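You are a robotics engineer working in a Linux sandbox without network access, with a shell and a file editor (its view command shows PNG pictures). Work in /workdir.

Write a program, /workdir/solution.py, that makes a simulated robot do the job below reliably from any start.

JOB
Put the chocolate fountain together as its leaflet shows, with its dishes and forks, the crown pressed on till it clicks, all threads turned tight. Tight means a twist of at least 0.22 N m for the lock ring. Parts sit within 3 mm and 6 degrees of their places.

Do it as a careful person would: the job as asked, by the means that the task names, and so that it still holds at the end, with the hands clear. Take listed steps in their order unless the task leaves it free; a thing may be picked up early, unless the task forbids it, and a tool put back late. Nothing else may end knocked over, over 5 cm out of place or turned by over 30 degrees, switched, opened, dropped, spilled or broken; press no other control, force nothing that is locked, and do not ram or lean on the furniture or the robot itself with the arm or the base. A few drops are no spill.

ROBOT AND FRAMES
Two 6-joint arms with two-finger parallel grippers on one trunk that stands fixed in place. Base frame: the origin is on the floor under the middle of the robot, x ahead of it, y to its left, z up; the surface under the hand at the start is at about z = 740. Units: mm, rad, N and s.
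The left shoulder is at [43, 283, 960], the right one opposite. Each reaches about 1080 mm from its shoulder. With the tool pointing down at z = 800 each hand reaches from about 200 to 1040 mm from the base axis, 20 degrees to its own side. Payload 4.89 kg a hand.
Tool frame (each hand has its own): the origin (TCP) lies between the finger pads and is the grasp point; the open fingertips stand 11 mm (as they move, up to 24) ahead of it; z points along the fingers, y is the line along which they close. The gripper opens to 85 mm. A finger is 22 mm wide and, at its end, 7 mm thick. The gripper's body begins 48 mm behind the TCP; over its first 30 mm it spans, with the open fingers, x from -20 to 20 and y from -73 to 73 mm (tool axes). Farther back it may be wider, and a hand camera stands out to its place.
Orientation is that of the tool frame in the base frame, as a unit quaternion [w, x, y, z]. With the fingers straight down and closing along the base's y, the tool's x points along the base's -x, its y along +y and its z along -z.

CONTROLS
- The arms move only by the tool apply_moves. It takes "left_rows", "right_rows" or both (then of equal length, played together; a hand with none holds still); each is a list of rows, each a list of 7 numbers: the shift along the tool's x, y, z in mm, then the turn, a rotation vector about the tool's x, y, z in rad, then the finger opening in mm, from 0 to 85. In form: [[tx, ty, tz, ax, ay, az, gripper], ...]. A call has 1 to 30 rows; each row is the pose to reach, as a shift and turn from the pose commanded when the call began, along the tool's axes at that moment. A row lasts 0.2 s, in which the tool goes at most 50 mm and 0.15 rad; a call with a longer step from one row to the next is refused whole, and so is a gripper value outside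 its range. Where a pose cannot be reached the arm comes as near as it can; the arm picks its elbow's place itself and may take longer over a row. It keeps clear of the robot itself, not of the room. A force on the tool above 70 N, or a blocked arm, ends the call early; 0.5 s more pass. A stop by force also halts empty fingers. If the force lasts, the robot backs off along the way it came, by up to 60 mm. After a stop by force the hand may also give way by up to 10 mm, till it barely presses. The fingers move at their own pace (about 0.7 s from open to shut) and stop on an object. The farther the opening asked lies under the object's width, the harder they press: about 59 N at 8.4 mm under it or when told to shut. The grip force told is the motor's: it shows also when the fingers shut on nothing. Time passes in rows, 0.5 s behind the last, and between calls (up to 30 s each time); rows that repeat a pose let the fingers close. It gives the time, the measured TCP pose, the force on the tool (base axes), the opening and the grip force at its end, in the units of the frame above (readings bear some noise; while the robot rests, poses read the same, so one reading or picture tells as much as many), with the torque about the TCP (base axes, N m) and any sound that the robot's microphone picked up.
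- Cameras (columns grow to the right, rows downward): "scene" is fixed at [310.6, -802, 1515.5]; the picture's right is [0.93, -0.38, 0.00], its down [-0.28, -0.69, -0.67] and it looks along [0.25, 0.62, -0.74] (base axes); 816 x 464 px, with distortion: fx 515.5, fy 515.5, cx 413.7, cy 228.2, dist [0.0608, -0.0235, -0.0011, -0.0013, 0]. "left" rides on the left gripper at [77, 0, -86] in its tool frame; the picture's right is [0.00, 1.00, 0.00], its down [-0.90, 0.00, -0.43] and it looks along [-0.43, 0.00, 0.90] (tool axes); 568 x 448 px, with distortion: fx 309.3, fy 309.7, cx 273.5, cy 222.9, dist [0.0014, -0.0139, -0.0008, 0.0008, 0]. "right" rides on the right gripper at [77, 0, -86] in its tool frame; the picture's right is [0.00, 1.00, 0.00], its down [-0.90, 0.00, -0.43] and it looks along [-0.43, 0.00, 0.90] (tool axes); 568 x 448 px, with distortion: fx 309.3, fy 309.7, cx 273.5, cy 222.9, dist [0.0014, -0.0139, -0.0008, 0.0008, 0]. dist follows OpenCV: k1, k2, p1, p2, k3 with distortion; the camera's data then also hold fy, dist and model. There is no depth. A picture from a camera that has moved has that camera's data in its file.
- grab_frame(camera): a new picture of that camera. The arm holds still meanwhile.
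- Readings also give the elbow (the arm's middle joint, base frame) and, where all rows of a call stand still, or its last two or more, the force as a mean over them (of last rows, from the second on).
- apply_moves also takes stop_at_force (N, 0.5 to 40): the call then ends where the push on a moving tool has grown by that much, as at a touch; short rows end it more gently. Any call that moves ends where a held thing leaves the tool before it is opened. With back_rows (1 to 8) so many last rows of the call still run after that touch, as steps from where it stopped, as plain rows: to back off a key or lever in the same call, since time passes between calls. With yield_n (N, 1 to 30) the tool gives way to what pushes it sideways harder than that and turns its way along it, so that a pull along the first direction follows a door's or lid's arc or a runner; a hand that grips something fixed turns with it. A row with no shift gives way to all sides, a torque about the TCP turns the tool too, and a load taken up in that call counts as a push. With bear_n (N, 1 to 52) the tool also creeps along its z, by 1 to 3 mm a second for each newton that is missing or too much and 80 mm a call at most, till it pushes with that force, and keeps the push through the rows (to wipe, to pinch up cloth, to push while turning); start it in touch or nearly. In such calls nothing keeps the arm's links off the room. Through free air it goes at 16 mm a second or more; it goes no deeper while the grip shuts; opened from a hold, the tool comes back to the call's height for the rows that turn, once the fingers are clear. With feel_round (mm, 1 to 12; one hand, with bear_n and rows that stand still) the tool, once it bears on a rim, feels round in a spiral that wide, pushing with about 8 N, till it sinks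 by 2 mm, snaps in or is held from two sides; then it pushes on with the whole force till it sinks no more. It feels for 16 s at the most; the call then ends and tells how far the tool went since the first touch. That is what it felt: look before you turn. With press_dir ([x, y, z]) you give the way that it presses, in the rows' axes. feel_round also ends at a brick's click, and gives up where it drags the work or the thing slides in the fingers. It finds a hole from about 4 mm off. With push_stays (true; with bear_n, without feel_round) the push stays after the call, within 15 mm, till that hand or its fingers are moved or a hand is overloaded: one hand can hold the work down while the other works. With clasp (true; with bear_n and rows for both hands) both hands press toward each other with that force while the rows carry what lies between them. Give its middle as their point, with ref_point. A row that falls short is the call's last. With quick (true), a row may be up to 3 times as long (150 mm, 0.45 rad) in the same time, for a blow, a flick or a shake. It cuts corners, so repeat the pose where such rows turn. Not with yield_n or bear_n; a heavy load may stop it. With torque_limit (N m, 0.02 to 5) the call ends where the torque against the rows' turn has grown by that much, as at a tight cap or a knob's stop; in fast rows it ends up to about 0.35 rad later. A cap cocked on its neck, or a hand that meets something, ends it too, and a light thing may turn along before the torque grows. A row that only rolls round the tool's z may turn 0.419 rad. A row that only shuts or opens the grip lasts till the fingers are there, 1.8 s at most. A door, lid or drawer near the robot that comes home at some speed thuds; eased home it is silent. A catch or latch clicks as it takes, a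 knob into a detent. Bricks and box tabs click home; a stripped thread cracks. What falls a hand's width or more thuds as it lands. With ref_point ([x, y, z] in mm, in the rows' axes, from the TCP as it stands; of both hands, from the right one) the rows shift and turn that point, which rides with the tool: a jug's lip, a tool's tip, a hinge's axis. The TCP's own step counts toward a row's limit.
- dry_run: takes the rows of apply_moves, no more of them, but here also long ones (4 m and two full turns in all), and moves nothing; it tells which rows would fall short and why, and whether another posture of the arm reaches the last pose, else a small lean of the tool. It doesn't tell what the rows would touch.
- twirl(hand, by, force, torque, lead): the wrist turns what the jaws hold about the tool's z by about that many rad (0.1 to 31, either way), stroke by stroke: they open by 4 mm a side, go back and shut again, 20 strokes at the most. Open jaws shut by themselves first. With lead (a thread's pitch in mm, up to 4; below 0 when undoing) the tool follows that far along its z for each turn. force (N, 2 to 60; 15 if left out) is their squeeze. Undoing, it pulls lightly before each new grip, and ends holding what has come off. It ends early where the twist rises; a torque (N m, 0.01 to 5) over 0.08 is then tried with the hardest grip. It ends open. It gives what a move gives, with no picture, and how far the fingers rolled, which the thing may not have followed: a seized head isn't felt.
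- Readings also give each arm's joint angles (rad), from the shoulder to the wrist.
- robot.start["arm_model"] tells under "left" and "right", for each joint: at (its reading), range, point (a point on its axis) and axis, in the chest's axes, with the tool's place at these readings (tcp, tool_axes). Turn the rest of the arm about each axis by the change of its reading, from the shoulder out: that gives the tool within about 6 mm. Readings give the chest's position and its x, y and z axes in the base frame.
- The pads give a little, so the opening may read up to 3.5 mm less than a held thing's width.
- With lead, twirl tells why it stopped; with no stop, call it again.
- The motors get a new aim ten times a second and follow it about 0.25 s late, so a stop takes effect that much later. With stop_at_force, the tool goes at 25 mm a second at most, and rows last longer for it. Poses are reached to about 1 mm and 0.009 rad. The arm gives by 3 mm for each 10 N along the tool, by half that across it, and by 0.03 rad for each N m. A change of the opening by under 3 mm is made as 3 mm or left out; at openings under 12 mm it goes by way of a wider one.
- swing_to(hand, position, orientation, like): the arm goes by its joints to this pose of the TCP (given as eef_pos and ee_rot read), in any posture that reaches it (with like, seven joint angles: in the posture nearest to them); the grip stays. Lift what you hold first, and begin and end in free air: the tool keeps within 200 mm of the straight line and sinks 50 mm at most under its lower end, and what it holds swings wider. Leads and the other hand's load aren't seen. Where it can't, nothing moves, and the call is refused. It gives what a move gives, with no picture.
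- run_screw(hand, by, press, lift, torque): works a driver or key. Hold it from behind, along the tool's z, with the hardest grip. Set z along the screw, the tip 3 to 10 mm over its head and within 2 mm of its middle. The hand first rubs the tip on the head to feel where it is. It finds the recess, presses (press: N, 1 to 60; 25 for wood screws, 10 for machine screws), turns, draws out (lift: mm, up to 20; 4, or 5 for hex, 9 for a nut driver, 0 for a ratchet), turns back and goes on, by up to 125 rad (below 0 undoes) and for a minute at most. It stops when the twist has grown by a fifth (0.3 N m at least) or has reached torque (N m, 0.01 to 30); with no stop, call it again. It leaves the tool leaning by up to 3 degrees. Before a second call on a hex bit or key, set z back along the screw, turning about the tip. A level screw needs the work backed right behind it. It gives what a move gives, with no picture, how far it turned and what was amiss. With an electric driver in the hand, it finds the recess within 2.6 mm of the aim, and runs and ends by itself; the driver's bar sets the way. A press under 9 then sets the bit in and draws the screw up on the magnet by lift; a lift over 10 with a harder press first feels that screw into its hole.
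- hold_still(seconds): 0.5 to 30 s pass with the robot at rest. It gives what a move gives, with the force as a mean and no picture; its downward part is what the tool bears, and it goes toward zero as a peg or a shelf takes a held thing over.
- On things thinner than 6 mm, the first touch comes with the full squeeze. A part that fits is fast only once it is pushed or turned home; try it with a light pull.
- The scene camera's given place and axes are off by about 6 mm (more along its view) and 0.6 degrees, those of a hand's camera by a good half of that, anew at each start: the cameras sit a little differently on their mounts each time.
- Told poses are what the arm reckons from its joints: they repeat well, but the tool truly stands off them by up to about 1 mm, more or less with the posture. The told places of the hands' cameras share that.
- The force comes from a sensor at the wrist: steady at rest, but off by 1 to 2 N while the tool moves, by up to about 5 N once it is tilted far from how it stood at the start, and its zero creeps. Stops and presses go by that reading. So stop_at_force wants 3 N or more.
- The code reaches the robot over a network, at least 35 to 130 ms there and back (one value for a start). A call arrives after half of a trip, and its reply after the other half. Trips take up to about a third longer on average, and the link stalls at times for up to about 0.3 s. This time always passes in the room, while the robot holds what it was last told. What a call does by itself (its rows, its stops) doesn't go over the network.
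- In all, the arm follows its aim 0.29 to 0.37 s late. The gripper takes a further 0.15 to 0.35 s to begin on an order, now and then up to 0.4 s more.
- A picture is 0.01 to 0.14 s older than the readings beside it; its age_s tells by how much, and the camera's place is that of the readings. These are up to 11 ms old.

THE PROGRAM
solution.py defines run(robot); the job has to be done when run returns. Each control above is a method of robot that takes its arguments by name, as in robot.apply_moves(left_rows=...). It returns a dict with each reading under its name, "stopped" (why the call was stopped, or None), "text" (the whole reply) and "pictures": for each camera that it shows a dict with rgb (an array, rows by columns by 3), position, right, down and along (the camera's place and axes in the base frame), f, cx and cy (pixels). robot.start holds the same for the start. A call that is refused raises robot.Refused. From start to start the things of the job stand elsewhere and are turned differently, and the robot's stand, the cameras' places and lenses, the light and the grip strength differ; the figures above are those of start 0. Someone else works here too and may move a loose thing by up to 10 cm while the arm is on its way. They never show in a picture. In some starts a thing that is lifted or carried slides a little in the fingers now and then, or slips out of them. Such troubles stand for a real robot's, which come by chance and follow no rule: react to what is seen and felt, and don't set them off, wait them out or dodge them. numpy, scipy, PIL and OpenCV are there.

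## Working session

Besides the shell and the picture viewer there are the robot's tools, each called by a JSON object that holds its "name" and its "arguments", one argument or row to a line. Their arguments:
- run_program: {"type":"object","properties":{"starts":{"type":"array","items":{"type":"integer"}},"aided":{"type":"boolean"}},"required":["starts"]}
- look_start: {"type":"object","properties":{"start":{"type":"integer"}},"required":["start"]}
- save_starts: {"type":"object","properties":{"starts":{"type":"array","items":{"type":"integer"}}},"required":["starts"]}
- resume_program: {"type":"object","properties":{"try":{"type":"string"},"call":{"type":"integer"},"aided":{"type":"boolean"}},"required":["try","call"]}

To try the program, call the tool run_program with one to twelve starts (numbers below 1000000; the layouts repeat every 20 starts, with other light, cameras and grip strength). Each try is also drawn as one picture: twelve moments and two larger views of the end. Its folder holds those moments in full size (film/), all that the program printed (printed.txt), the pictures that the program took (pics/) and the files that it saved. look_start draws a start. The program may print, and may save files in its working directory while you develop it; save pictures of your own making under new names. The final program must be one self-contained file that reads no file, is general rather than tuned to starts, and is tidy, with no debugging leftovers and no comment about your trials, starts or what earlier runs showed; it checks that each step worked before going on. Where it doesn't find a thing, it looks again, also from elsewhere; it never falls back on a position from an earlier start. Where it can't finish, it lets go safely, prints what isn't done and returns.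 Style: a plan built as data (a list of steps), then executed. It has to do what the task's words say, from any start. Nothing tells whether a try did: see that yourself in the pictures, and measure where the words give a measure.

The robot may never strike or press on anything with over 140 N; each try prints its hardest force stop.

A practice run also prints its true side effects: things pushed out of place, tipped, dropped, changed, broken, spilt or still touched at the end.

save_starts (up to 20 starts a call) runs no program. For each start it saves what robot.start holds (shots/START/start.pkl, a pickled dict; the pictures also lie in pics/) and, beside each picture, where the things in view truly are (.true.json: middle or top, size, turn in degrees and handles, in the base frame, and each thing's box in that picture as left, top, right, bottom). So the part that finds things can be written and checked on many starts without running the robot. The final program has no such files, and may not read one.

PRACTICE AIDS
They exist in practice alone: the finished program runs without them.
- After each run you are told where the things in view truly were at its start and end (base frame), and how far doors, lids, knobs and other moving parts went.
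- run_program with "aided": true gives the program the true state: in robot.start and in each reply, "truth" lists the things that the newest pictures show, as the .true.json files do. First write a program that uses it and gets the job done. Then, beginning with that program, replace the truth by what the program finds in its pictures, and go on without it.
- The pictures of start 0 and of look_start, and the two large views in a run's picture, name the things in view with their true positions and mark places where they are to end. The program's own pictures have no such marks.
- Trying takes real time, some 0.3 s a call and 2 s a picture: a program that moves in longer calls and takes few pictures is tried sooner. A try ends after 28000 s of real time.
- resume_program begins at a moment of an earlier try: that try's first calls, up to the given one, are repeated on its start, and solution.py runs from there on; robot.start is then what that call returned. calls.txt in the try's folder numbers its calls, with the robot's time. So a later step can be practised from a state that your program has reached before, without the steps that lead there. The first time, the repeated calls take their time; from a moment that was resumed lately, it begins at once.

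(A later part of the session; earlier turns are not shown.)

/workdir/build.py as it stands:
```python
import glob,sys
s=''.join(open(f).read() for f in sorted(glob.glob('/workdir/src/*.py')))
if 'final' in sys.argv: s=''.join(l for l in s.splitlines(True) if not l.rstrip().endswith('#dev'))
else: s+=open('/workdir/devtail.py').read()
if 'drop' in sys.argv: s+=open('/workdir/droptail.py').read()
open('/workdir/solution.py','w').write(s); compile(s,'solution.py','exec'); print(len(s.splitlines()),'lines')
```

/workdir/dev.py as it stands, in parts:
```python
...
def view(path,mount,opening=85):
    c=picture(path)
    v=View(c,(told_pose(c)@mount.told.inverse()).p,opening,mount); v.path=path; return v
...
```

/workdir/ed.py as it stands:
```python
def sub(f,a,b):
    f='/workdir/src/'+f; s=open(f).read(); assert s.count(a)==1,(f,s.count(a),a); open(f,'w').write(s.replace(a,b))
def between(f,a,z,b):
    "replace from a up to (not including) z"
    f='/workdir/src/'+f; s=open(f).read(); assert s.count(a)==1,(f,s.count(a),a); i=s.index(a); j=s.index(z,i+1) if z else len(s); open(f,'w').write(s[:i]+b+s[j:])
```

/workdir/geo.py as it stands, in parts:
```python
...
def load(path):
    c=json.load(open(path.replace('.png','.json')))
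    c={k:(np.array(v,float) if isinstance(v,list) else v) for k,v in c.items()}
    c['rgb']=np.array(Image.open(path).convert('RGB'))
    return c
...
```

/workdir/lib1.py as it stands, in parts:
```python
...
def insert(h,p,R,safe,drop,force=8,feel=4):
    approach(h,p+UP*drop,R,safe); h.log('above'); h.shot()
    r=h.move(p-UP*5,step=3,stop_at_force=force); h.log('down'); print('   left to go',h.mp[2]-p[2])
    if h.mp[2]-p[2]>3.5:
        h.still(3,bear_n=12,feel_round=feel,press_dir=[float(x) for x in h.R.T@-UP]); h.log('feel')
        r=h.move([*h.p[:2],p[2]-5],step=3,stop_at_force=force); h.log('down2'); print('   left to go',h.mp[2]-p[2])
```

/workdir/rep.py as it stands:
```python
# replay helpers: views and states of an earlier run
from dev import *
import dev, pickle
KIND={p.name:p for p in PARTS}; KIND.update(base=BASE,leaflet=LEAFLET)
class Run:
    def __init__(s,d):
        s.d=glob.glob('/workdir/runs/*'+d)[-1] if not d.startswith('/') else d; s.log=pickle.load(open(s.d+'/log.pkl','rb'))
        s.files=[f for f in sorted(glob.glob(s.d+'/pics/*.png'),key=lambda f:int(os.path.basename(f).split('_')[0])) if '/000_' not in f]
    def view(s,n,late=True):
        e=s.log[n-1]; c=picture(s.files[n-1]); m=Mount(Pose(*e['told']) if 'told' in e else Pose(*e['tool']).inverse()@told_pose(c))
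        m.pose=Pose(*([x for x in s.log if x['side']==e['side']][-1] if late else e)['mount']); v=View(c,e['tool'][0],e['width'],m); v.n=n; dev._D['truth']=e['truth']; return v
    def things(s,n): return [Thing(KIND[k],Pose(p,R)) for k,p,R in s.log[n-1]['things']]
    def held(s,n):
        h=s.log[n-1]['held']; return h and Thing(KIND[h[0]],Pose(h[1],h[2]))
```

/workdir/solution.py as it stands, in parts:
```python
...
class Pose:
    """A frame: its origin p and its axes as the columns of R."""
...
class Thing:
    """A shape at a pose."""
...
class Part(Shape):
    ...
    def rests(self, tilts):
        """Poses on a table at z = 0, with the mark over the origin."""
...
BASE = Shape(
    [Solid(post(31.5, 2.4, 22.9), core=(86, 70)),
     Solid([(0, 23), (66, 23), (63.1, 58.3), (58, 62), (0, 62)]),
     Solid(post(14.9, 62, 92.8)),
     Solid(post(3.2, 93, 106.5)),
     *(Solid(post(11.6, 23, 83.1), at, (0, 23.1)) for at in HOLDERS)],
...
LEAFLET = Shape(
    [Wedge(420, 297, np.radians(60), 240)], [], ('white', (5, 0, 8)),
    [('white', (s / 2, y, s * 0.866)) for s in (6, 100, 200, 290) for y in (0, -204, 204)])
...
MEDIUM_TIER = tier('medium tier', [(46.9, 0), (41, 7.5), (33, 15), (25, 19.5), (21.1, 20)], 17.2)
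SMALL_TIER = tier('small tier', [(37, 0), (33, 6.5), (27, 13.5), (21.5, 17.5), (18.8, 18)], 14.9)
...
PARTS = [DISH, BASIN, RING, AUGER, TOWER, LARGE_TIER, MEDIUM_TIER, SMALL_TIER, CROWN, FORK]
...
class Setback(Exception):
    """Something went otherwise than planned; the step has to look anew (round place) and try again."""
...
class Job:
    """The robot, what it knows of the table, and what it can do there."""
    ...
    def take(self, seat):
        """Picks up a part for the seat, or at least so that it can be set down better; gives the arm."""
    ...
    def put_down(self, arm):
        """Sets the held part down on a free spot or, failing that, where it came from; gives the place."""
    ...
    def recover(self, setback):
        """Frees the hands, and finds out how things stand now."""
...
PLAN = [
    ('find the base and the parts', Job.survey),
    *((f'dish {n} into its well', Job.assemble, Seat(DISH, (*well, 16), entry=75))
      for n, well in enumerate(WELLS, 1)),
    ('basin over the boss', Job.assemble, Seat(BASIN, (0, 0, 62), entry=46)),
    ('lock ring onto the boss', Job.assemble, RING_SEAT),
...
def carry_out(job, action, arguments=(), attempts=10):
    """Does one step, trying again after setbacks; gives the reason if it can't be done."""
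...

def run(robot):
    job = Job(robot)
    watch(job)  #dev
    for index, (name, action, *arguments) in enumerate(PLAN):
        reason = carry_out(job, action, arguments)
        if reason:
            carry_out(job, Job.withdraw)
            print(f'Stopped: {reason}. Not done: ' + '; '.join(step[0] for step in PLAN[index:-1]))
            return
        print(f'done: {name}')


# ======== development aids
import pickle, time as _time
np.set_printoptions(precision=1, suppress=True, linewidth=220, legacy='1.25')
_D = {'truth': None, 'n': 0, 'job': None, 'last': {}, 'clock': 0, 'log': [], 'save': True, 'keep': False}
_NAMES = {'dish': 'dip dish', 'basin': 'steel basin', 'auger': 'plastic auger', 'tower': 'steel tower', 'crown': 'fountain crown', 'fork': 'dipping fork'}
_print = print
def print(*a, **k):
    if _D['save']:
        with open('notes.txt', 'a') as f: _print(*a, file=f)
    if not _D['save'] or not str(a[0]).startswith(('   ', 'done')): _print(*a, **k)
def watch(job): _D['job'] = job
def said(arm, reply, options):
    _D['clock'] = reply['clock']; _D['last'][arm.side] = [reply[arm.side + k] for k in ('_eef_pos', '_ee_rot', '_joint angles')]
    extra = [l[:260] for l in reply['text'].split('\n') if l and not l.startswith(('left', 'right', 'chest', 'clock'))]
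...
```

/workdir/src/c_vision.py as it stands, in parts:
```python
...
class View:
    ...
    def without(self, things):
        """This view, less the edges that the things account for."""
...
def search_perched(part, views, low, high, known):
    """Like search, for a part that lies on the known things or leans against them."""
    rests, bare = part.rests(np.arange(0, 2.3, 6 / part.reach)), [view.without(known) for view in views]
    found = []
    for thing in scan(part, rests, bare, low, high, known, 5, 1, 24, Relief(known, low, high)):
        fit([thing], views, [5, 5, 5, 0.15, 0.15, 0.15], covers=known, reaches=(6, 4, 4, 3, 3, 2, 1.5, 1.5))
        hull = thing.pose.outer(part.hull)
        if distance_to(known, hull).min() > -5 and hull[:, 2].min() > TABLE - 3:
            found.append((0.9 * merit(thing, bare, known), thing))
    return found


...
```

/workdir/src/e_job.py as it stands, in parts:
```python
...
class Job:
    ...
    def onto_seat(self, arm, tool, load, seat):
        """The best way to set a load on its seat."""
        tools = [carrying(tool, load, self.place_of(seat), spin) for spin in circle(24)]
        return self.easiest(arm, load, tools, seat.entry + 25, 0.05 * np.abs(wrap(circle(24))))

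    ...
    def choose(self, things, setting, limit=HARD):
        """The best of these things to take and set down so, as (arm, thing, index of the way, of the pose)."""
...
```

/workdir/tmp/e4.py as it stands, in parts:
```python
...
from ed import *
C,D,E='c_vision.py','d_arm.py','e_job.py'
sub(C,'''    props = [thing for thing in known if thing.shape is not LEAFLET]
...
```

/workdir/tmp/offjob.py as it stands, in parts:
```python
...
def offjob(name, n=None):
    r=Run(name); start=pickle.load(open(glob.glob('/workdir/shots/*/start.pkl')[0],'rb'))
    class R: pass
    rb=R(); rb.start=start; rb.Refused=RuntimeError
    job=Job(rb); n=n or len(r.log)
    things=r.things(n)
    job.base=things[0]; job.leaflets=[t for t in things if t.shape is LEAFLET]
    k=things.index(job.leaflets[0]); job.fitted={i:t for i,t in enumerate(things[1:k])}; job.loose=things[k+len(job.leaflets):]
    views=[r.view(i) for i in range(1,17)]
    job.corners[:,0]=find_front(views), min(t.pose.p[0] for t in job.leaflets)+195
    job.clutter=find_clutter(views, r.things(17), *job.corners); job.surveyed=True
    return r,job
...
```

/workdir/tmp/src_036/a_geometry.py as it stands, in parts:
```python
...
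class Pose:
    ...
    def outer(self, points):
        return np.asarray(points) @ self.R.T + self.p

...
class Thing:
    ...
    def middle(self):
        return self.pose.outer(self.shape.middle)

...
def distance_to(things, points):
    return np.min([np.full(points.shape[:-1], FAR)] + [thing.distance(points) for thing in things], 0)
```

View /workdir/tmp/m.png

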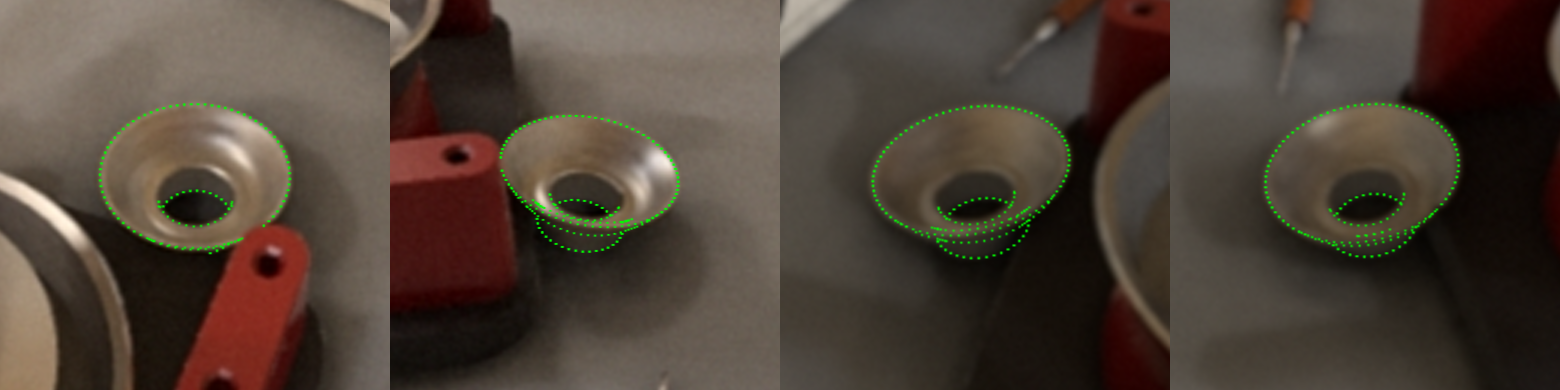

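```bash
cd /workdir && python3 - <<'EOF'
from ed import *
sub('c_vision.py','''    rests, bare = part.rests(np.arange(0, 2.3, 6 / part.reach)), [view.without(known) for view in views]
''','''    rests = part.rests(np.arange(0, max(2.3, *part.tilts), 6 / part.reach))
    bare = [view.without(known) for view in views]
''')
EOF
cat > resumetail.py <<'EOF'
# usage: python3 resumetail.py RUN PICTURE_NUMBER x y  -> appends a run() that restores the map of that moment
import sys,pickle,glob,numpy as np
d=glob.glob('/workdir/runs/*'+sys.argv[1])[-1]; n=int(sys.argv[2]); L=pickle.load(open(d+'/log.pkl','rb'))
tl=lambda x:[np.asarray(a).tolist() for a in x]
M={s:[(tl(e['told']),tl(e['mount'])) for e in L if e['side']==s][-1] for s in('left','right')}
T=[(k,*tl((p,R))) for k,p,R in L[n-1]['things']]
open('/workdir/solution.py','a').write(f'''

def run(robot):
    start = dict(robot.hold_still(seconds=0.5))
    start['pictures'] = {{s: robot.grab_frame(camera=s)['pictures'][s] for s in ('left', 'right')}}
    robot.start = start
    job = Job(robot); watch(job); _D['n'] = 0
    P = lambda p, R: Pose(p, np.array(R))
    for arm in job.arms:
        told, pose = {M!r}[arm.side]; arm.mount.told, arm.mount.pose = P(*told), P(*pose)
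    kind = {{p.name: p for p in PARTS}}; kind.update(base=BASE, leaflet=LEAFLET)
    things = [Thing(kind[k], P(p, R)) for k, p, R in {T!r}]
    k = [t.shape for t in things].index(LEAFLET)
    job.base, job.leaflets = things[0], [t for t in things if t.shape is LEAFLET]
    job.loose = [t for t in things[k:] if t.shape is not LEAFLET]
    steps = [i for i, s in enumerate(PLAN) if s[1] is Job.assemble]
    job.begun = [PLAN[i][2] for i in steps[:k - 1]]; job.fitted = dict(zip(job.begun, things[1:k]))
    job.corners[:, 0] = 330, min(t.pose.p[0] for t in job.leaflets) + 195; job.surveyed = True
    job.recover(Setback('', np.array([{sys.argv[3]}, {sys.argv[4]}, 760.0])))
    for name, action, *arguments in PLAN[steps[k - 1]:steps[k - 1] + {sys.argv[5]}]:
        reason = carry_out(job, action, arguments)
        print(name, reason)
        if reason: break
    carry_out(job, Job.withdraw)
''')
EOF
python3 build.py && python3 resumetail.py 044_start312 57 847 -5 1
```

```text
1907 lines
```

{"name": "resume_program", "arguments": {
  "try": "044_start312",
  "call": 182,
  "aided": true
}}

```text
start 312: the program crashed; ended at 572 s after 16 calls; force stops 0; side effects: none; picture: runs/045_start312/film.png
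truly, at the start (base frame, mm): fountain base middle [688.0, 32.0, 794.0], turned -80.0 degrees; dip dish middle [634.0, -479.0, 757.0], turned 97.0 degrees; dip dish middle [701.0, -393.0, 757.0], turned 25.0 degrees; steel basin middle [720.0, 272.0, 756.0], turned -89.0 degrees; plastic auger middle [856.0, 191.0, 797.0], turned -87.0 degrees; steel tower middle [844.0, 254.0, 806.0], turned -106.0 degrees; large tier middle [964.0, 271.0, 757.0], turned -21.0 degrees; medium tier middle [812.0, -413.0, 756.0], turned -16.0 degrees; small tier middle [876.0, -8.0, 755.0], turned 78.0 degrees; dipping fork middle [627.0, -250.0, 746.0], turned 172.0 degrees; dipping fork middle [669.0, -244.0, 746.0], turned -179.0 degrees; dipping fork middle [845.0, -141.0, 746.0], turned 175.0 degrees; dipping fork middle [731.0, -232.0, 746.0], turned 165.0 degrees; lock ring middle [557.0, -157.0, 747.0], turned -129.0 degrees; fountain crown middle [972.0, -367.0, 752.0], turned -158.0 degrees; candle cup middle [628.0, 383.0, 753.0], turned 0.0 degrees
truly, at the end (base frame, mm): fountain base middle [688.0, 32.0, 794.0], turned -80.0 degrees; dip dish middle [635.0, -62.0, 773.0], turned 127.0 degrees; dip dish middle [606.0, 102.0, 773.0], turned 10.0 degrees; steel basin middle [687.0, 32.0, 818.0], turned -90.0 degrees; plastic auger middle [687.0, 32.0, 891.0], turned -87.0 degrees; steel tower middle [688.0, 32.0, 885.0], turned -150.0 degrees; large tier middle [688.0, 32.0, 858.0], turned -21.0 degrees; medium tier middle [689.0, 32.0, 889.0], turned 51.0 degrees; small tier middle [819.0, 9.0, 759.0], turned 76.0 degrees; dipping fork middle [627.0, -250.0, 746.0], turned 172.0 degrees; dipping fork middle [669.0, -244.0, 746.0], turned -179.0 degrees; dipping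 fork middle [845.0, -141.0, 746.0], turned 175.0 degrees; dipping fork middle [731.0, -232.0, 746.0], turned 165.0 degrees; fountain crown middle [972.0, -367.0, 752.0], turned -158.0 degrees; fountain leaflet middle [1047.0, -82.0, 873.0], turned -91.0 degrees; short red candle middle [696.0, 416.0, 771.0], turned -90.0 degrees
Traceback (most recent call last):
  File "solution.py", line 1928, in run
    reason = carry_out(job, action, arguments)
  File "solution.py", line 1845, in carry_out
    action(job, attempt, *arguments)
    ~~~~~~^^^^^^^^^^^^^^^^^^^^^^^^^^
  File "solution.py", line 1683, in assemble
    self.fetch(due)
    ~~~~~~~~~~^^^^^
  File "solution.py", line 1687, in fetch
    arm = self.take(seat)
  File "solution.py", line 1591, in take
    self.sight(thing, view)
    ~~~~~~~~~~^^^^^^^^^^^^^
  File "solution.py", line 1435, in sight
    note('sight', part.name, round(score, 2), best.middle - thing.middle, [(round(s, 2), t.middle - thing.middle) for s, t in rivals[:1]], show=(view, [best]), check=best)  #dev
    ~~~~^^^^^^^^^^^^^^^^^^^^^^^^^^^^^^^^^^^^^^^^^^^^^^^^^^^^^^^^^^^^^^^^^^^^^^^^^^^^^^^^^^^^^^^^^^^^^^^^^^^^^^^^^^^^^^^^^^^^^^^^^^^^^^^^^^^^^^^^^^^^^^^^^^^^^^^^^^^^^^^^^^^
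  File "solution.py", line 1903, in note
    v, things = show; sc = 1.0; im = v.rgb.astype(np.uint8).copy()
                                     ^^^^^^^^^^^^
AttributeError: 'NoneType' object has no attribute 'astype'
```

```bash
cd /workdir; d=$(ls -d runs/0* | tail -1); echo $d; cut -c1-220 $d/notes.txt | uniq | head -70
```

```text
runs/045_start312
    inspect small tier [822.9  10.  755. ] 3.14
    found small tier 0.3 [820.    8.4 755. ] 3.14 | err [ 1.  -0.6 -4. ] tilt 168 180.0
    choice 7
    choice 5.49 left [820.    8.4 755. ] [ 0.6 -0.3  0. ]
```

```bash
cd /workdir && sed -i "s/_D\['n'\] = 0/_D['keep'] = True/" resumetail.py && python3 build.py && python3 resumetail.py 044_start312 57 847 -5 1
```

```text
1907 lines
```

{"name": "resume_program", "arguments": {
  "try": "044_start312",
  "call": 182,
  "aided": true
}}

```text
start 312: the program ran to its end; ended at 656 s after 46 calls; force stops 0; side effects: none; picture: runs/046_start312/film.png
truly, at the start (base frame, mm): fountain base middle [688.0, 32.0, 794.0], turned -80.0 degrees; dip dish middle [634.0, -479.0, 757.0], turned 97.0 degrees; dip dish middle [701.0, -393.0, 757.0], turned 25.0 degrees; steel basin middle [720.0, 272.0, 756.0], turned -89.0 degrees; plastic auger middle [856.0, 191.0, 797.0], turned -87.0 degrees; steel tower middle [844.0, 254.0, 806.0], turned -106.0 degrees; large tier middle [964.0, 271.0, 757.0], turned -21.0 degrees; medium tier middle [812.0, -413.0, 756.0], turned -16.0 degrees; small tier middle [876.0, -8.0, 755.0], turned 78.0 degrees; dipping fork middle [627.0, -250.0, 746.0], turned 172.0 degrees; dipping fork middle [669.0, -244.0, 746.0], turned -179.0 degrees; dipping fork middle [845.0, -141.0, 746.0], turned 175.0 degrees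; dipping fork middle [731.0, -232.0, 746.0], turned 165.0 degrees; lock ring middle [557.0, -157.0, 747.0], turned -129.0 degrees; fountain crown middle [972.0, -367.0, 752.0], turned -158.0 degrees; candle cup middle [628.0, 383.0, 753.0], turned 0.0 degrees
truly, at the end (base frame, mm): fountain base middle [688.0, 32.0, 794.0], turned -80.0 degrees; dip dish middle [635.0, -62.0, 773.0], turned 127.0 degrees; dip dish middle [606.0, 102.0, 773.0], turned 10.0 degrees; steel basin middle [687.0, 32.0, 818.0], turned -90.0 degrees; plastic auger middle [687.0, 32.0, 891.0], turned -87.0 degrees; steel tower middle [688.0, 32.0, 885.0], turned -150.0 degrees; large tier middle [688.0, 32.0, 858.0], turned -21.0 degrees; medium tier middle [689.0, 32.0, 889.0], turned 51.0 degrees; small tier middle [687.0, 32.0, 918.0], turned -126.0 degrees; dipping fork middle [627.0, -250.0, 746.0], turned 172.0 degrees; dipping fork middle [669.0, -244.0, 746.0], turned -179.0 degrees; dipping fork middle [845.0, -141.0, 746.0], turned 175.0 degrees; dipping fork middle [731.0, -232.0, 746.0], turned 165.0 degrees; lock ring middle [688.0, 32.0, 812.0], turned -139.0 degrees; fountain crown middle [972.0, -367.0, 752.0], turned -158.0 degrees
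  the small tier has to be set down and taken anew
small tier onto the tower None
```

```bash
cd /workdir; d=$(ls -d runs/0* | tail -1); echo $d; cut -c1-220 $d/notes.txt | uniq | head -70
```

```text
runs/046_start312
    inspect small tier [822.5   9.8 755. ] 3.14
    found small tier 0.3 [819.9   8.2 755. ] 3.14 | err [ 0.9 -0.8 -4. ] tilt 168 180.0
    choice 7
    choice 6.2 left [819.9   8.2 755. ] [ 0.7 -0.3  0. ]
    sight small tier 0.29 [ 0.2 -0.6  0. ] [(0.28, array([ 0.2, -0.7, -0. ]))] | err [ 1.1 -1.4 -4. ] tilt 168 180.0 #6
    sight small tier 0.22 [-1.3  0.8  0. ] [(0.16, array([ 2.1,  2.1, -0. ]))] | err [-0.2 -0.6 -4. ] tilt 168 180.0 #7
    grip 72.4 74.0 [0.2 1.6 1. ]
  the small tier has to be set down and taken anew
    put down 2.24 [569.  263.4 779.7] [ 0.8  0.7 -0. ] 2.12
    said t=591 [569.2 262.8 777.6] w 71.9 F [0.0, 0.1, 0.0] ['stopped in row 26 (left hand): the force on the tool changed by as much as was asked; ']
    found small tier 0.36 [606.  265.1 763.8] 2.12 | err [-1.   0.1 -0.2] tilt 123 121.5
    choice 6.01 left [606.  265.1 763.8] [ 1.8 -1.1  0. ]
    sight small tier 0.26 [ 0.7 -0.8  0. ] [(0.26, array([ 0.8, -0.8,  0. ]))] | err [-0.2 -0.7 -0.2] tilt 123 121.5 #10
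    sight small tier 0.28 [-0.5  0.6 -0. ] [(0.24, array([  0.1, -14.1,   0. ]))] | err [-0.8 -0.1 -0.2] tilt 123 121.5 #11
    grip 37.6 37.6 [ 1.5 -0.   1.2]
    load [0.51, 0.46, 0.38, 0.42, 0.45] moved [ 0.2 -0.4  1.1] [-0.1  0.6  0.2] | err [ 1.1 -0.6  0.4] tilt 2 0.8 #12
    fountain 0.73 0.05 [ 0.1 -1.   0. ] 0.2
    said t=645 [674.6  32.  943.3] w 37.6 F [0.0, 0.2, 0.7] ['stopped in row 17 (left hand): the force on the tool changed by as much as was asked; ']
    down [ 0.4  0.3 -0.1]
    check small tier [0.32, 0.32] [-1.2  0.7 -0.1] 0.2 | err [-0.4 -0.2 -0.1] tilt 0 0.2 #13
small tier onto the tower None
```

```bash
cd /workdir && cat > tiptail.py <<'EOF'


# ======== test harness: lays tiers on their sides
_fetch = Job.fetch
def _tip(self, seat):
    part = seat.part
    if part in (MEDIUM_TIER, SMALL_TIER) and not getattr(part, 'tipped', 0):
        part.tipped = 1; tilts = part.tilts; part.tilts = tilts[1:2]
        seat_fn = Job.onto_seat; Job.onto_seat = lambda *a: (np.inf, None)
        try: arm = self.take(seat); place = self.put_down(arm)
        except Impasse: raise Setback('could not tip')
        finally: part.tilts = tilts; Job.onto_seat = seat_fn
        raise Setback('tipped ' + part.name, place)
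    _fetch(self, seat)
Job.fetch = _tip
EOF
python3 build.py && cat tiptail.py >> solution.py
```

```text
1907 lines
```

{"name": "run_program", "arguments": {
  "starts": [320,321,325],
  "aided": true
}}

```text
start 320: the program ran to its end; ended at 883 s after 316 calls; force stops 0; side effects: none; picture: runs/047_start320/film.png
truly, at the start (base frame, mm): fountain base middle [692.0, -38.0, 794.0], turned -91.0 degrees; dip dish middle [480.0, -485.0, 757.0], turned 146.0 degrees; dip dish middle [726.0, -498.0, 757.0], turned -70.0 degrees; steel basin middle [527.0, 193.0, 756.0], turned 168.0 degrees; plastic auger middle [839.0, -20.0, 797.0], turned -87.0 degrees; steel tower middle [925.0, 140.0, 806.0], turned -6.0 degrees; large tier middle [771.0, 222.0, 757.0], turned -125.0 degrees; medium tier middle [817.0, -230.0, 756.0], turned -99.0 degrees; small tier middle [794.0, -342.0, 755.0], turned -80.0 degrees; dipping fork middle [543.0, -260.0, 746.0], turned 162.0 degrees; dipping fork middle [618.0, -311.0, 746.0], turned -165.0 degrees; dipping fork middle [679.0, -242.0, 746.0], turned 180.0 degrees; dipping fork middle [721.0, -263.0, 746.0], turned -176.0 degrees; lock ring middle [414.0, -137.0, 747.0], turned -124.0 degrees; fountain crown middle [841.0, -463.0, 752.0], turned 30.0 degrees; candle cup middle [578.0, 333.0, 753.0], turned 0.0 degrees
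truly, at the end (base frame, mm): fountain base middle [713.0, 15.0, 794.0], turned -88.0 degrees; dip dish middle [641.0, 95.0, 773.0], turned 141.0 degrees; dip dish middle [649.0, -70.0, 773.0], turned -10.0 degrees; steel basin middle [712.0, 15.0, 818.0], turned 169.0 degrees; plastic auger middle [712.0, 15.0, 891.0], turned -88.0 degrees; steel tower middle [713.0, 15.0, 885.0], turned -5.0 degrees; large tier middle [714.0, 15.0, 858.0], turned -125.0 degrees; medium tier middle [713.0, 15.0, 889.0], turned -69.0 degrees; small tier middle [713.0, 16.0, 918.0], turned -74.0 degrees; dipping fork middle [747.0, 111.0, 834.0], turned -20.0 degrees; dipping fork middle [788.0, 113.0, 834.0], turned -17.0 degrees; dipping fork middle [755.0, -77.0, 834.0], turned 28.0 degrees; dipping fork middle [797.0, -76.0, 834.0], turned 33.0 degrees; lock ring middle [713.0, 15.0, 812.0], turned -136.0 degrees; fountain crown middle [713.0, 15.0, 953.0], turned 30.0 degrees
  the fountain is not where it was
  tipped medium tier
  the small tier slipped out of the fingers

start 321: the program ran to its end; ended at 880 s after 297 calls; force stops 0; side effects: none; picture: runs/047_start321/film.png
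truly, at the start (base frame, mm): fountain base middle [614.0, -16.0, 794.0], turned 170.0 degrees; dip dish middle [525.0, -447.0, 757.0], turned 37.0 degrees; dip dish middle [707.0, -503.0, 757.0], turned -37.0 degrees; steel basin middle [734.0, 208.0, 756.0], turned -84.0 degrees; plastic auger middle [902.0, 19.0, 797.0], turned -97.0 degrees; steel tower middle [809.0, -2.0, 806.0], turned 76.0 degrees; large tier middle [929.0, 214.0, 757.0], turned 120.0 degrees; medium tier middle [850.0, -212.0, 756.0], turned -99.0 degrees; small tier middle [1007.0, -446.0, 755.0], turned -85.0 degrees; dipping fork middle [588.0, -242.0, 746.0], turned 151.0 degrees; dipping fork middle [687.0, -262.0, 746.0], turned -174.0 degrees; dipping fork middle [725.0, -234.0, 746.0], turned -174.0 degrees; dipping fork middle [764.0, -259.0, 746.0], turned -173.0 degrees; lock ring middle [798.0, -469.0, 747.0], turned -113.0 degrees; fountain crown middle [683.0, -379.0, 752.0], turned 76.0 degrees; candle cup middle [628.0, 333.0, 753.0], turned 0.0 degrees
truly, at the end (base frame, mm): fountain base middle [614.0, -16.0, 794.0], turned 170.0 degrees; dip dish middle [543.0, 65.0, 773.0], turned -30.0 degrees; dip dish middle [707.0, 37.0, 773.0], turned -7.0 degrees; steel basin middle [614.0, -15.0, 818.0], turned -78.0 degrees; plastic auger middle [614.0, -16.0, 891.0], turned -97.0 degrees; steel tower middle [613.0, -16.0, 885.0], turned 76.0 degrees; large tier middle [613.0, -16.0, 858.0], turned 120.0 degrees; medium tier middle [613.0, -16.0, 889.0], turned -97.0 degrees; small tier middle [613.0, -16.0, 918.0], turned -85.0 degrees; dipping fork middle [507.0, -79.0, 834.0], turned 31.0 degrees; dipping fork middle [699.0, -70.0, 834.0], turned 78.0 degrees;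 dipping fork middle [514.0, -37.0, 834.0], turned -56.0 degrees; dipping fork middle [692.0, -111.0, 834.0], turned 20.0 degrees; lock ring middle [614.0, -16.0, 812.0], turned -106.0 degrees; fountain crown middle [613.0, -16.0, 953.0], turned 74.0 degrees
  the dish slipped out of the fingers
  the medium tier had to be pushed into the open
  could not tip

start 325: the program ran to its end; ended at 834 s after 282 calls; force stops 0; side effects: none; picture: runs/047_start325/film.png
truly, at the start (base frame, mm): fountain base middle [538.0, 107.0, 794.0], turned -3.0 degrees; dip dish middle [740.0, -406.0, 757.0], turned 141.0 degrees; steel basin middle [732.0, 342.0, 756.0], turned -172.0 degrees; plastic auger middle [816.0, 166.0, 797.0], turned -69.0 degrees; steel tower middle [728.0, 92.0, 806.0], turned 65.0 degrees; large tier middle [959.0, 310.0, 757.0], turned -114.0 degrees; medium tier middle [812.0, -24.0, 756.0], turned -104.0 degrees; small tier middle [817.0, -152.0, 755.0], turned -129.0 degrees; dipping fork middle [485.0, -151.0, 746.0], turned 143.0 degrees; dipping fork middle [612.0, -185.0, 746.0], turned -162.0 degrees; dipping fork middle [681.0, -129.0, 746.0], turned -173.0 degrees; dipping fork middle [733.0, -173.0, 746.0], turned -176.0 degrees; lock ring middle [1008.0, -327.0, 747.0], turned -178.0 degrees; fountain crown middle [527.0, -364.0, 752.0], turned -138.0 degrees; short red candle middle [646.0, 466.0, 771.0], turned -90.0 degrees; short red candle middle [646.0, 512.0, 771.0], turned -90.0 degrees
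truly, at the end (base frame, mm): fountain base middle [538.0, 107.0, 794.0], turned -3.0 degrees; dip dish middle [451.0, 43.0, 773.0], turned -126.0 degrees; dip dish middle [618.0, 35.0, 773.0], turned 126.0 degrees; steel basin middle [537.0, 106.0, 818.0], turned -166.0 degrees; steel tower middle [537.0, 107.0, 885.0], turned 65.0 degrees; large tier middle [537.0, 108.0, 858.0], turned -113.0 degrees; medium tier middle [537.0, 108.0, 889.0], turned -95.0 degrees; small tier middle [537.0, 108.0, 918.0], turned -126.0 degrees; dipping fork middle [634.0, 140.0, 834.0], turned 127.0 degrees; dipping fork middle [447.0, 191.0, 834.0], turned 46.0 degrees; dipping fork middle [636.0, 183.0, 834.0], turned 110.0 degrees; dipping fork middle [445.0, 149.0, 834.0], turned 62.0 degrees; lock ring middle [538.0, 107.0, 812.0], turned -160.0 degrees; fountain crown middle [537.0, 107.0, 953.0], turned -136.0 degrees
  the medium tier had to be pushed into the open
  the small tier had to be pushed into the open
```

```bash
cd /workdir; for d in runs/047*; do echo "== $d"; awk '/done: large tier/{f=1} /done: small tier/{f=0} f' $d/notes.txt | grep -v "said\|fountain" | uniq | cut -c1-190 | head -45; done
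```

```text
== runs/047_start320
done: large tier onto the tower
    choice 7
    choice 0.92 right [ 817.3 -230.4  756. ] [ 0. -0.  0.]
    sight medium tier 0.32 [-0.1  0.   0. ] [(0.22, array([31.5, -6.7, 10.5]))] | err [ 0.3 -0.4 -0. ] tilt 0 0.0 #55
    sight medium tier 0.27 [ 0.   0.1 -0. ] [(0.17, array([ 8. ,  2.1, 10.5]))] | err [ 0.3 -0.2 -0. ] tilt 0 0.0 #56
    grip 42.0 42.2 [-1.4  0.5  0.2]
    put down inf [ 815.9 -230.2  784.2] [-0.  0. -0.] 0.0
  tipped medium tier
    found medium tier 0.37 [ 817.2 -229.9  756. ] 0.0 | err [ 0.2  0.1 -0. ] tilt 0 0.0
    choice 1.68 right [ 817.2 -229.9  756. ] [-0.3  0.7 -0. ]
    sight medium tier 0.29 [ 0.4 -0.1 -0. ] [(0.29, array([ 0.4, -0.1,  0. ]))] | err [ 0.5 -0.1 -0. ] tilt 0 0.0 #59
    sight medium tier 0.35 [-0.2  0.4 -0. ] [(0.34, array([-0.2,  0.4,  0. ]))] | err [ 0.4  0.3 -0. ] tilt 0 0.0 #60
    grip 42.4 42.2 [-0.1 -0.5  0.4]
    load [0.51, 0.49, 0.48, 0.47, 0.47] moved [-0.2  0.1  0.1] [-0.   0.3  0. ] | err [ 0.  -0.5  0.3] tilt 0 0.4 #61
    down [0.6 0.2 0. ]
    check medium tier [0.38, 0.4] [ 0.  -0.2  0.3] 0.9 | err [ 0.4 -0.3  0.3] tilt 0 0.9 #62
done: medium tier onto the tower
    choice 7
    choice 0.52 right [ 793.6 -342.1  755. ] [ 0. -0.  0.]
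    sight small tier 0.3 [ 0.2  0.3 -0. ] [(0.13, array([1.2, 1.1, 8.8]))] | err [-0.2  0.3 -0. ] tilt 0 0.0 #63
    sight small tier 0.26 [ 0.  -0.2 -0. ] [(0.17, array([ 24. , -32.6,   8.8]))] | err [-0.1  0.1 -0. ] tilt 0 0.0 #64
    grip 37.2 37.6 [-0.4 -0.   1. ]
    put down inf [ 793.5 -341.9  783.6] [-0.  0. -0.] 0.0
  the small tier slipped out of the fingers
    TOOLDIFF [ 0.4 -0.6 -0.7]
    found small tier 0.34 [ 794.  -341.4  755. ] 0.0 | err [ 0.  -0.4 -0. ] tilt 0 0.0
    choice 0.3 right [ 794.  -341.4  755. ] [ 0. -0.  0.]
    sight small tier 0.31 [0.4 0.6 0. ] [(0.3, array([0.4, 0.6, 0. ]))] | err [ 0.5  0.2 -0. ] tilt 0 0.0 #67
    sight small tier 0.25 [-0.3  0.1 -0. ] [(0.26, array([-0.3,  0.1,  0. ]))] | err [ 0.2  0.2 -0. ] tilt 0 0.0 #68
    grip 36.8 37.6 [ 0.9 -0.  -0.1]
    load [0.43, 0.41, 0.43, 0.39, 0.41] moved [-0.5  0.1  0.3] [ 0.  -0.8  0. ] | err [ 0.4  0.6 -0.4] tilt 0 0.7 #69
    down [-0.5  0.5 -0.3]
    check small tier [0.38, 0.41] [ 0.1  0.1 -0.2] 0.8 | err [ 0.5 -0.8 -0.2] tilt 0 0.8 #70
== runs/047_start321
done: large tier onto the tower
    choice 7
    shove 0.75 right [ 870.7 -278.   767. ] [ 841.4 -203.5  767. ]
  the medium tier had to be pushed into the open
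    TRUTH elsewhere medium tier [829.0, -149.0, 756.0] 0 believed [ 849.2 -212.4  756. ] pic 58 tool [ 728.9 -203.2 1005.7]
    review medium tier 0.02 2.0 [-0.7  1.1  0. ]
    found medium tier 0.33 [ 828.7 -148.6  756. ] 0.0 | err [-0.3  0.4 -0. ] tilt 0 0.0
    choice 1.66 right [ 828.7 -148.6  756. ] [0.3 0.8 0. ]
    sight medium tier 0.35 [ 0.2  0.8 -0. ] [(0.34, array([ 0.2,  0.8, -0. ]))] | err [-0.2  1.1 -0. ] tilt 0 0.0 #60
    sight medium tier 0.35 [-0.4  0.  -0. ] [(0.34, array([-0.4, -0. , -0. ]))] | err [-0.6  1.2 -0. ] tilt 0 0.0 #61
    grip 42.0 42.2 [ 0.   0.3 -0.6]
    load [0.53, 0.51, 0.5, 0.5, 0.51] moved [0.  0.6 0.2] [ 0.   0.2 -0. ] | err [-0.9  0.1 -0.2] tilt 0 0.1 #62
    down [0.1 0.1 0. ]
    check medium tier [0.41, 0.4] [-0.2 -0.2  0.2] 1.2 | err [-0.6 -0.1  0.2] tilt 0 1.2 #63
done: medium tier onto the tower
    choice 7
    choice 14
  could not tip
    choice 1.0 right [1006.8 -446.5  755. ] [0.  0.4 0. ]
    sight small tier 0.3 [-0.   1.1 -0. ] [(0.31, array([-0. ,  1.1, -0. ]))] | err [-0.3  0.6 -0. ] tilt 0 0.0 #64
    sight small tier 0.34 [-0.1  0.2 -0. ] [(0.34, array([-0.1,  0.2, -0. ]))] | err [-0.3  0.8 -0. ] tilt 0 0.0 #65
    grip 37.6 37.6 [-0.5 -0.5 -0.9]
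    load [0.44, 0.42, 0.42, 0.42, 0.43] moved [0.1 0.6 0.3] [ 0.1  0.2 -0. ] | err [0.2 1.  0.3] tilt 0 0.2 #66
    down [-0.2  0.2  0.1]
    check small tier [0.39, 0.39] [ 0.1 -0.  -0.3] 1.4 | err [-0.1  0.1 -0.3] tilt 0 1.4 #67
== runs/047_start325
done: large tier onto the tower
    choice 7
    shove 0.92 right [826.  -91.8 767. ] [813.3 -12.8 767. ]
  the medium tier had to be pushed into the open
    TRUTH elsewhere medium tier [797.0, 41.0, 756.0] 0 believed [811.1 -24.4 756. ] pic 48 tool [ 716.7  -68.6 1004.9]
    review medium tier -0.01 2.0 [0.1 1.5 0. ]
    found medium tier 0.39 [797.1  40.9 756. ] 0.0 | err [ 0.1 -0.1 -0. ] tilt 0 0.0
    choice 1.77 right [797.1  40.9 756. ] [0.5 0.7 0. ]
    sight medium tier 0.32 [0.5 0.7 0. ] [(0.33, array([0.5, 0.7, 0. ]))] | err [ 0.6  0.7 -0. ] tilt 0 0.0 #50
    sight medium tier 0.38 [-0.3 -0.4 -0. ] [(0.39, array([-0.3, -0.4,  0. ]))] | err [ 0.4  0.3 -0. ] tilt 0 0.0 #51
    grip 42.4 42.2 [-0.2  0.4 -0.7]
    load [0.54, 0.52, 0.5, 0.51, 0.5] moved [-0.  -0.  -0.2] [-0.   0.1  0. ] | err [ 0.7  0.1 -0.4] tilt 0 0.2 #52
    down [ 0.2  0.3 -0.1]
    check medium tier [0.45, 0.45] [-0.   0.2  0.3] 0.8 | err [-0.2  0.2  0.3] tilt 0 0.8 #53
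done: medium tier onto the tower
    choice 7
    shove 0.69 right [ 836.5 -207.6  767. ] [ 809.8 -132.2  767. ]
  the small tier had to be pushed into the open
    TRUTH elsewhere small tier [793.0, -88.0, 755.0] 0 believed [ 816.8 -152.   755. ] pic 54 tool [ 698.7 -132.2 1006.5]
    review small tier -0.01 2.0 [-0.9  0.2  0. ]
    found small tier 0.38 [793.1 -88.7 755. ] 0.0 | err [ 0.1 -0.7 -0. ] tilt 0 0.0
    choice 0.27 right [793.1 -88.7 755. ] [ 0.3 -0.   0. ]
    sight small tier 0.33 [-0.1  0.1 -0. ] [(0.34, array([-0.1,  0.1,  0. ]))] | err [ 0.  -0.7 -0. ] tilt 0 0.0 #56
    sight small tier 0.29 [ 0.5 -0.2 -0. ] [(0.29, array([ 0.1, -0.1, -0. ]))] | err [ 0.5 -0.9 -0. ] tilt 0 0.0 #57
    grip 37.6 37.6 [-0.8 -0.  -0.1]
    load [0.44, 0.42, 0.42, 0.33, 0.37] moved [-0.1 -0.1  0.5] [ 0.1 -0.7  0. ] | err [ 0.  -0.4 -0.5] tilt 0 0.8 #58
    down [ 0.3  0.1 -0.5]
    check small tier [0.45, 0.45] [ 0.6  0.4 -1.2] 0.9 | err [-0.1  0.5 -1.2] tilt 0 0.9 #59
```

```bash
cd /workdir && cat > tmp/tier3.py <<'EOF'
import sys; sys.path.insert(0,'/workdir')
from rep import *
import io,contextlib
from multiprocessing import Pool
class Fake: start=pickle.load(open(sorted(glob.glob('/workdir/shots/*/start.pkl'))[0],'rb'))
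def one(a):
    d,part,tilt,k=a; part=KIND[part]; rng=np.random.default_rng(k)
    r=Run(d); n=[e['n'] for e in r.log if e['held'] and e['held'][0]==part.name][-1]
    T=r.things(n); j=[t.shape for t in T].index(LEAFLET)
    job=Job(Fake); job.base=T[0]; job.fitted=dict(enumerate(T[1:j])); job.leaflets=[t for t in T if t.shape is LEAFLET]; job.loose=[t for t in T[j:] if t.shape is not LEAFLET]
    job.corners[:,0]=330,min(t.pose.p[0] for t in job.leaflets)+195; job.surveyed=True
    seat=[s[2] for s in PLAN if s[1] is Job.assemble and s[2].part is part][0]
    rests=list(part.rests([tilt]))
    while True:
        a=rng.uniform(0,6.28); p=job.base.pose.p+rng.uniform(140,300)*np.array([np.cos(a),np.sin(a),0])
        t=Thing(part,rests[rng.integers(len(rests))]+p)
        if p[0]>400 and distance_to(job.things,t.pose.outer(part.hull)).min()>1: break
    job.loose.append(t); o=io.StringIO()
    with contextlib.redirect_stdout(o):
        job.choose([t],lambda *h: job.onto_seat(*h,seat),14); job.choose([t],job.onto_table,14)
    return f'{d[-3:]} {part.name} {tilt:.2f} at {t.middle[:2].round()} head {t.pose.heading:.1f} | '+' | '.join(' '.join(l.split()[1:3])+' '+l[l.rfind('['):] for l in o.getvalue().splitlines())
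J=[(d,p,t,k+10*i) for p,t in (('small tier',2.12),('small tier',np.pi),('medium tier',2.25)) for i,d in enumerate(('047_start320','047_start321','047_start325','044_start384')) for k in range(3)]
with Pool(2) as p:
    for o in p.imap(one,J): print(o)
EOF
time python3 tmp/tier3.py
```

```text
320 small tier 2.12 at [ 598. -136.] head 1.9 | 14 4 | 14 4
320 small tier 2.12 at [410.  -9.] head 0.2 | 7.28 left [ 0.2 -1.1 -0.2] | 12.82 left [ 0.2 -1.1 -0.2]
320 small tier 2.12 at [711. 195.] head 2.5 | 7.01 right [ 2.5 -1.1  0.1] | 12.81 right [ 2.5 -1.1  0.1]
321 small tier 2.12 at [776. -51.] head -1.3 | 6.38 right [-1.3 -1.1  0. ] | 11.82 right [-1.3 -1.1  0. ]
321 small tier 2.12 at [776. 149.] head -2.6 | 14 4 | 14 4
321 small tier 2.12 at [599. 272.] head 0.3 | 5.14 left [ 0.3 -1.1 -0. ] | 10.71 left [ 0.3 -1.1 -0. ]
325 small tier 2.12 at [488. 326.] head -0.7 | 9.03 left [-0.7 -1.1 -0.4] | 14 4
325 small tier 2.12 at [745. 247.] head -1.8 | 7.1 left [-1.8 -1.1 -0.3] | 12.54 left [-1.8 -1.1 -0.3]
325 small tier 2.12 at [412. 240.] head -0.4 | 14 4 | 14 4
384 small tier 2.12 at [622. 264.] head 2.4 | 6.65 left [ 2.4 -1.1  0.2] | 12.06 left [ 2.4 -1.1  0.2]
384 small tier 2.12 at [774.  28.] head 1.0 | 14 4 | 14 4
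384 small tier 2.12 at [729. 254.] head 2.6 | 14 4 | 14 4
320 small tier 3.14 at [ 594. -124.] head 0.0 | 14 4 | 2.33 right [-1.6 -0.8  0. ]
320 small tier 3.14 at [422.  -6.] head 0.0 | 14 4 | 2.21 left [-0.5 -0.8  0. ]
320 small tier 3.14 at [700. 202.] head 0.0 | 14 4 | 2.21 left [ 0.8 -0.8  0. ]
321 small tier 3.14 at [779. -64.] head 0.0 | 14 4 | 2.28 right [-1.  -0.8  0. ]
321 small tier 3.14 at [765. 143.] head 0.0 | 14 4 | 2.24 left [ 1.  -0.8 -0. ]
321 small tier 3.14 at [612. 276.] head 0.0 | 14 4 | 2.19 left [ 0.  -0.8  0. ]
325 small tier 3.14 at [498. 317.] head 0.0 | 14 4 | 2.17 left [ 0.  -0.8  0. ]
325 small tier 3.14 at [499. -42.] head 0.0 | 14 4 | 2.22 right [-0.8 -0.8 -0. ]
325 small tier 3.14 at [746. 236.] head 0.0 | 14 4 | 2.2 left [ 1.  -0.8 -0. ]
384 small tier 3.14 at [613. 273.] head 0.0 | 14 4 | 2.18 left [ 0.  -0.8  0. ]
384 small tier 3.14 at [ 493. -126.] head 0.0 | 14 4 | 2.18 right [-0.3 -0.8  0. ]
384 small tier 3.14 at [718. 261.] head 0.0 | 14 4 | 2.2 left [ 1.  -0.8 -0. ]
320 medium tier 2.25 at [ 598. -136.] head 1.8 | 14 4 | 14 4
320 medium tier 2.25 at [410.  -9.] head 0.2 | 14 4 | 14 4
320 medium tier 2.25 at [711. 195.] head 2.6 | 14 4 | 14 4
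321 medium tier 2.25 at [777. -53.] head -1.4 | 14 4 | 14 4
321 medium tier 2.25 at [776. 148.] head -2.6 | 14 4 | 14 4
321 medium tier 2.25 at [600. 270.] head 0.4 | 14 4 | 14 4
325 medium tier 2.25 at [488. 326.] head -0.7 | 14 4 | 14 4
325 medium tier 2.25 at [745. 247.] head -1.8 | 14 4 | 14 4
325 medium tier 2.25 at [411. 240.] head -0.4 | 14 4 | 14 4
384 medium tier 2.25 at [621. 265.] head 2.5 | 14 4 | 14 4
384 medium tier 2.25 at [773.  28.] head 1.1 | 14 4 | 14 4
384 medium tier 2.25 at [727. 254.] head 2.6 | 14 4 | 14 4
real	0m34.216s
user	1m2.555s
sys	0m0.367s
```

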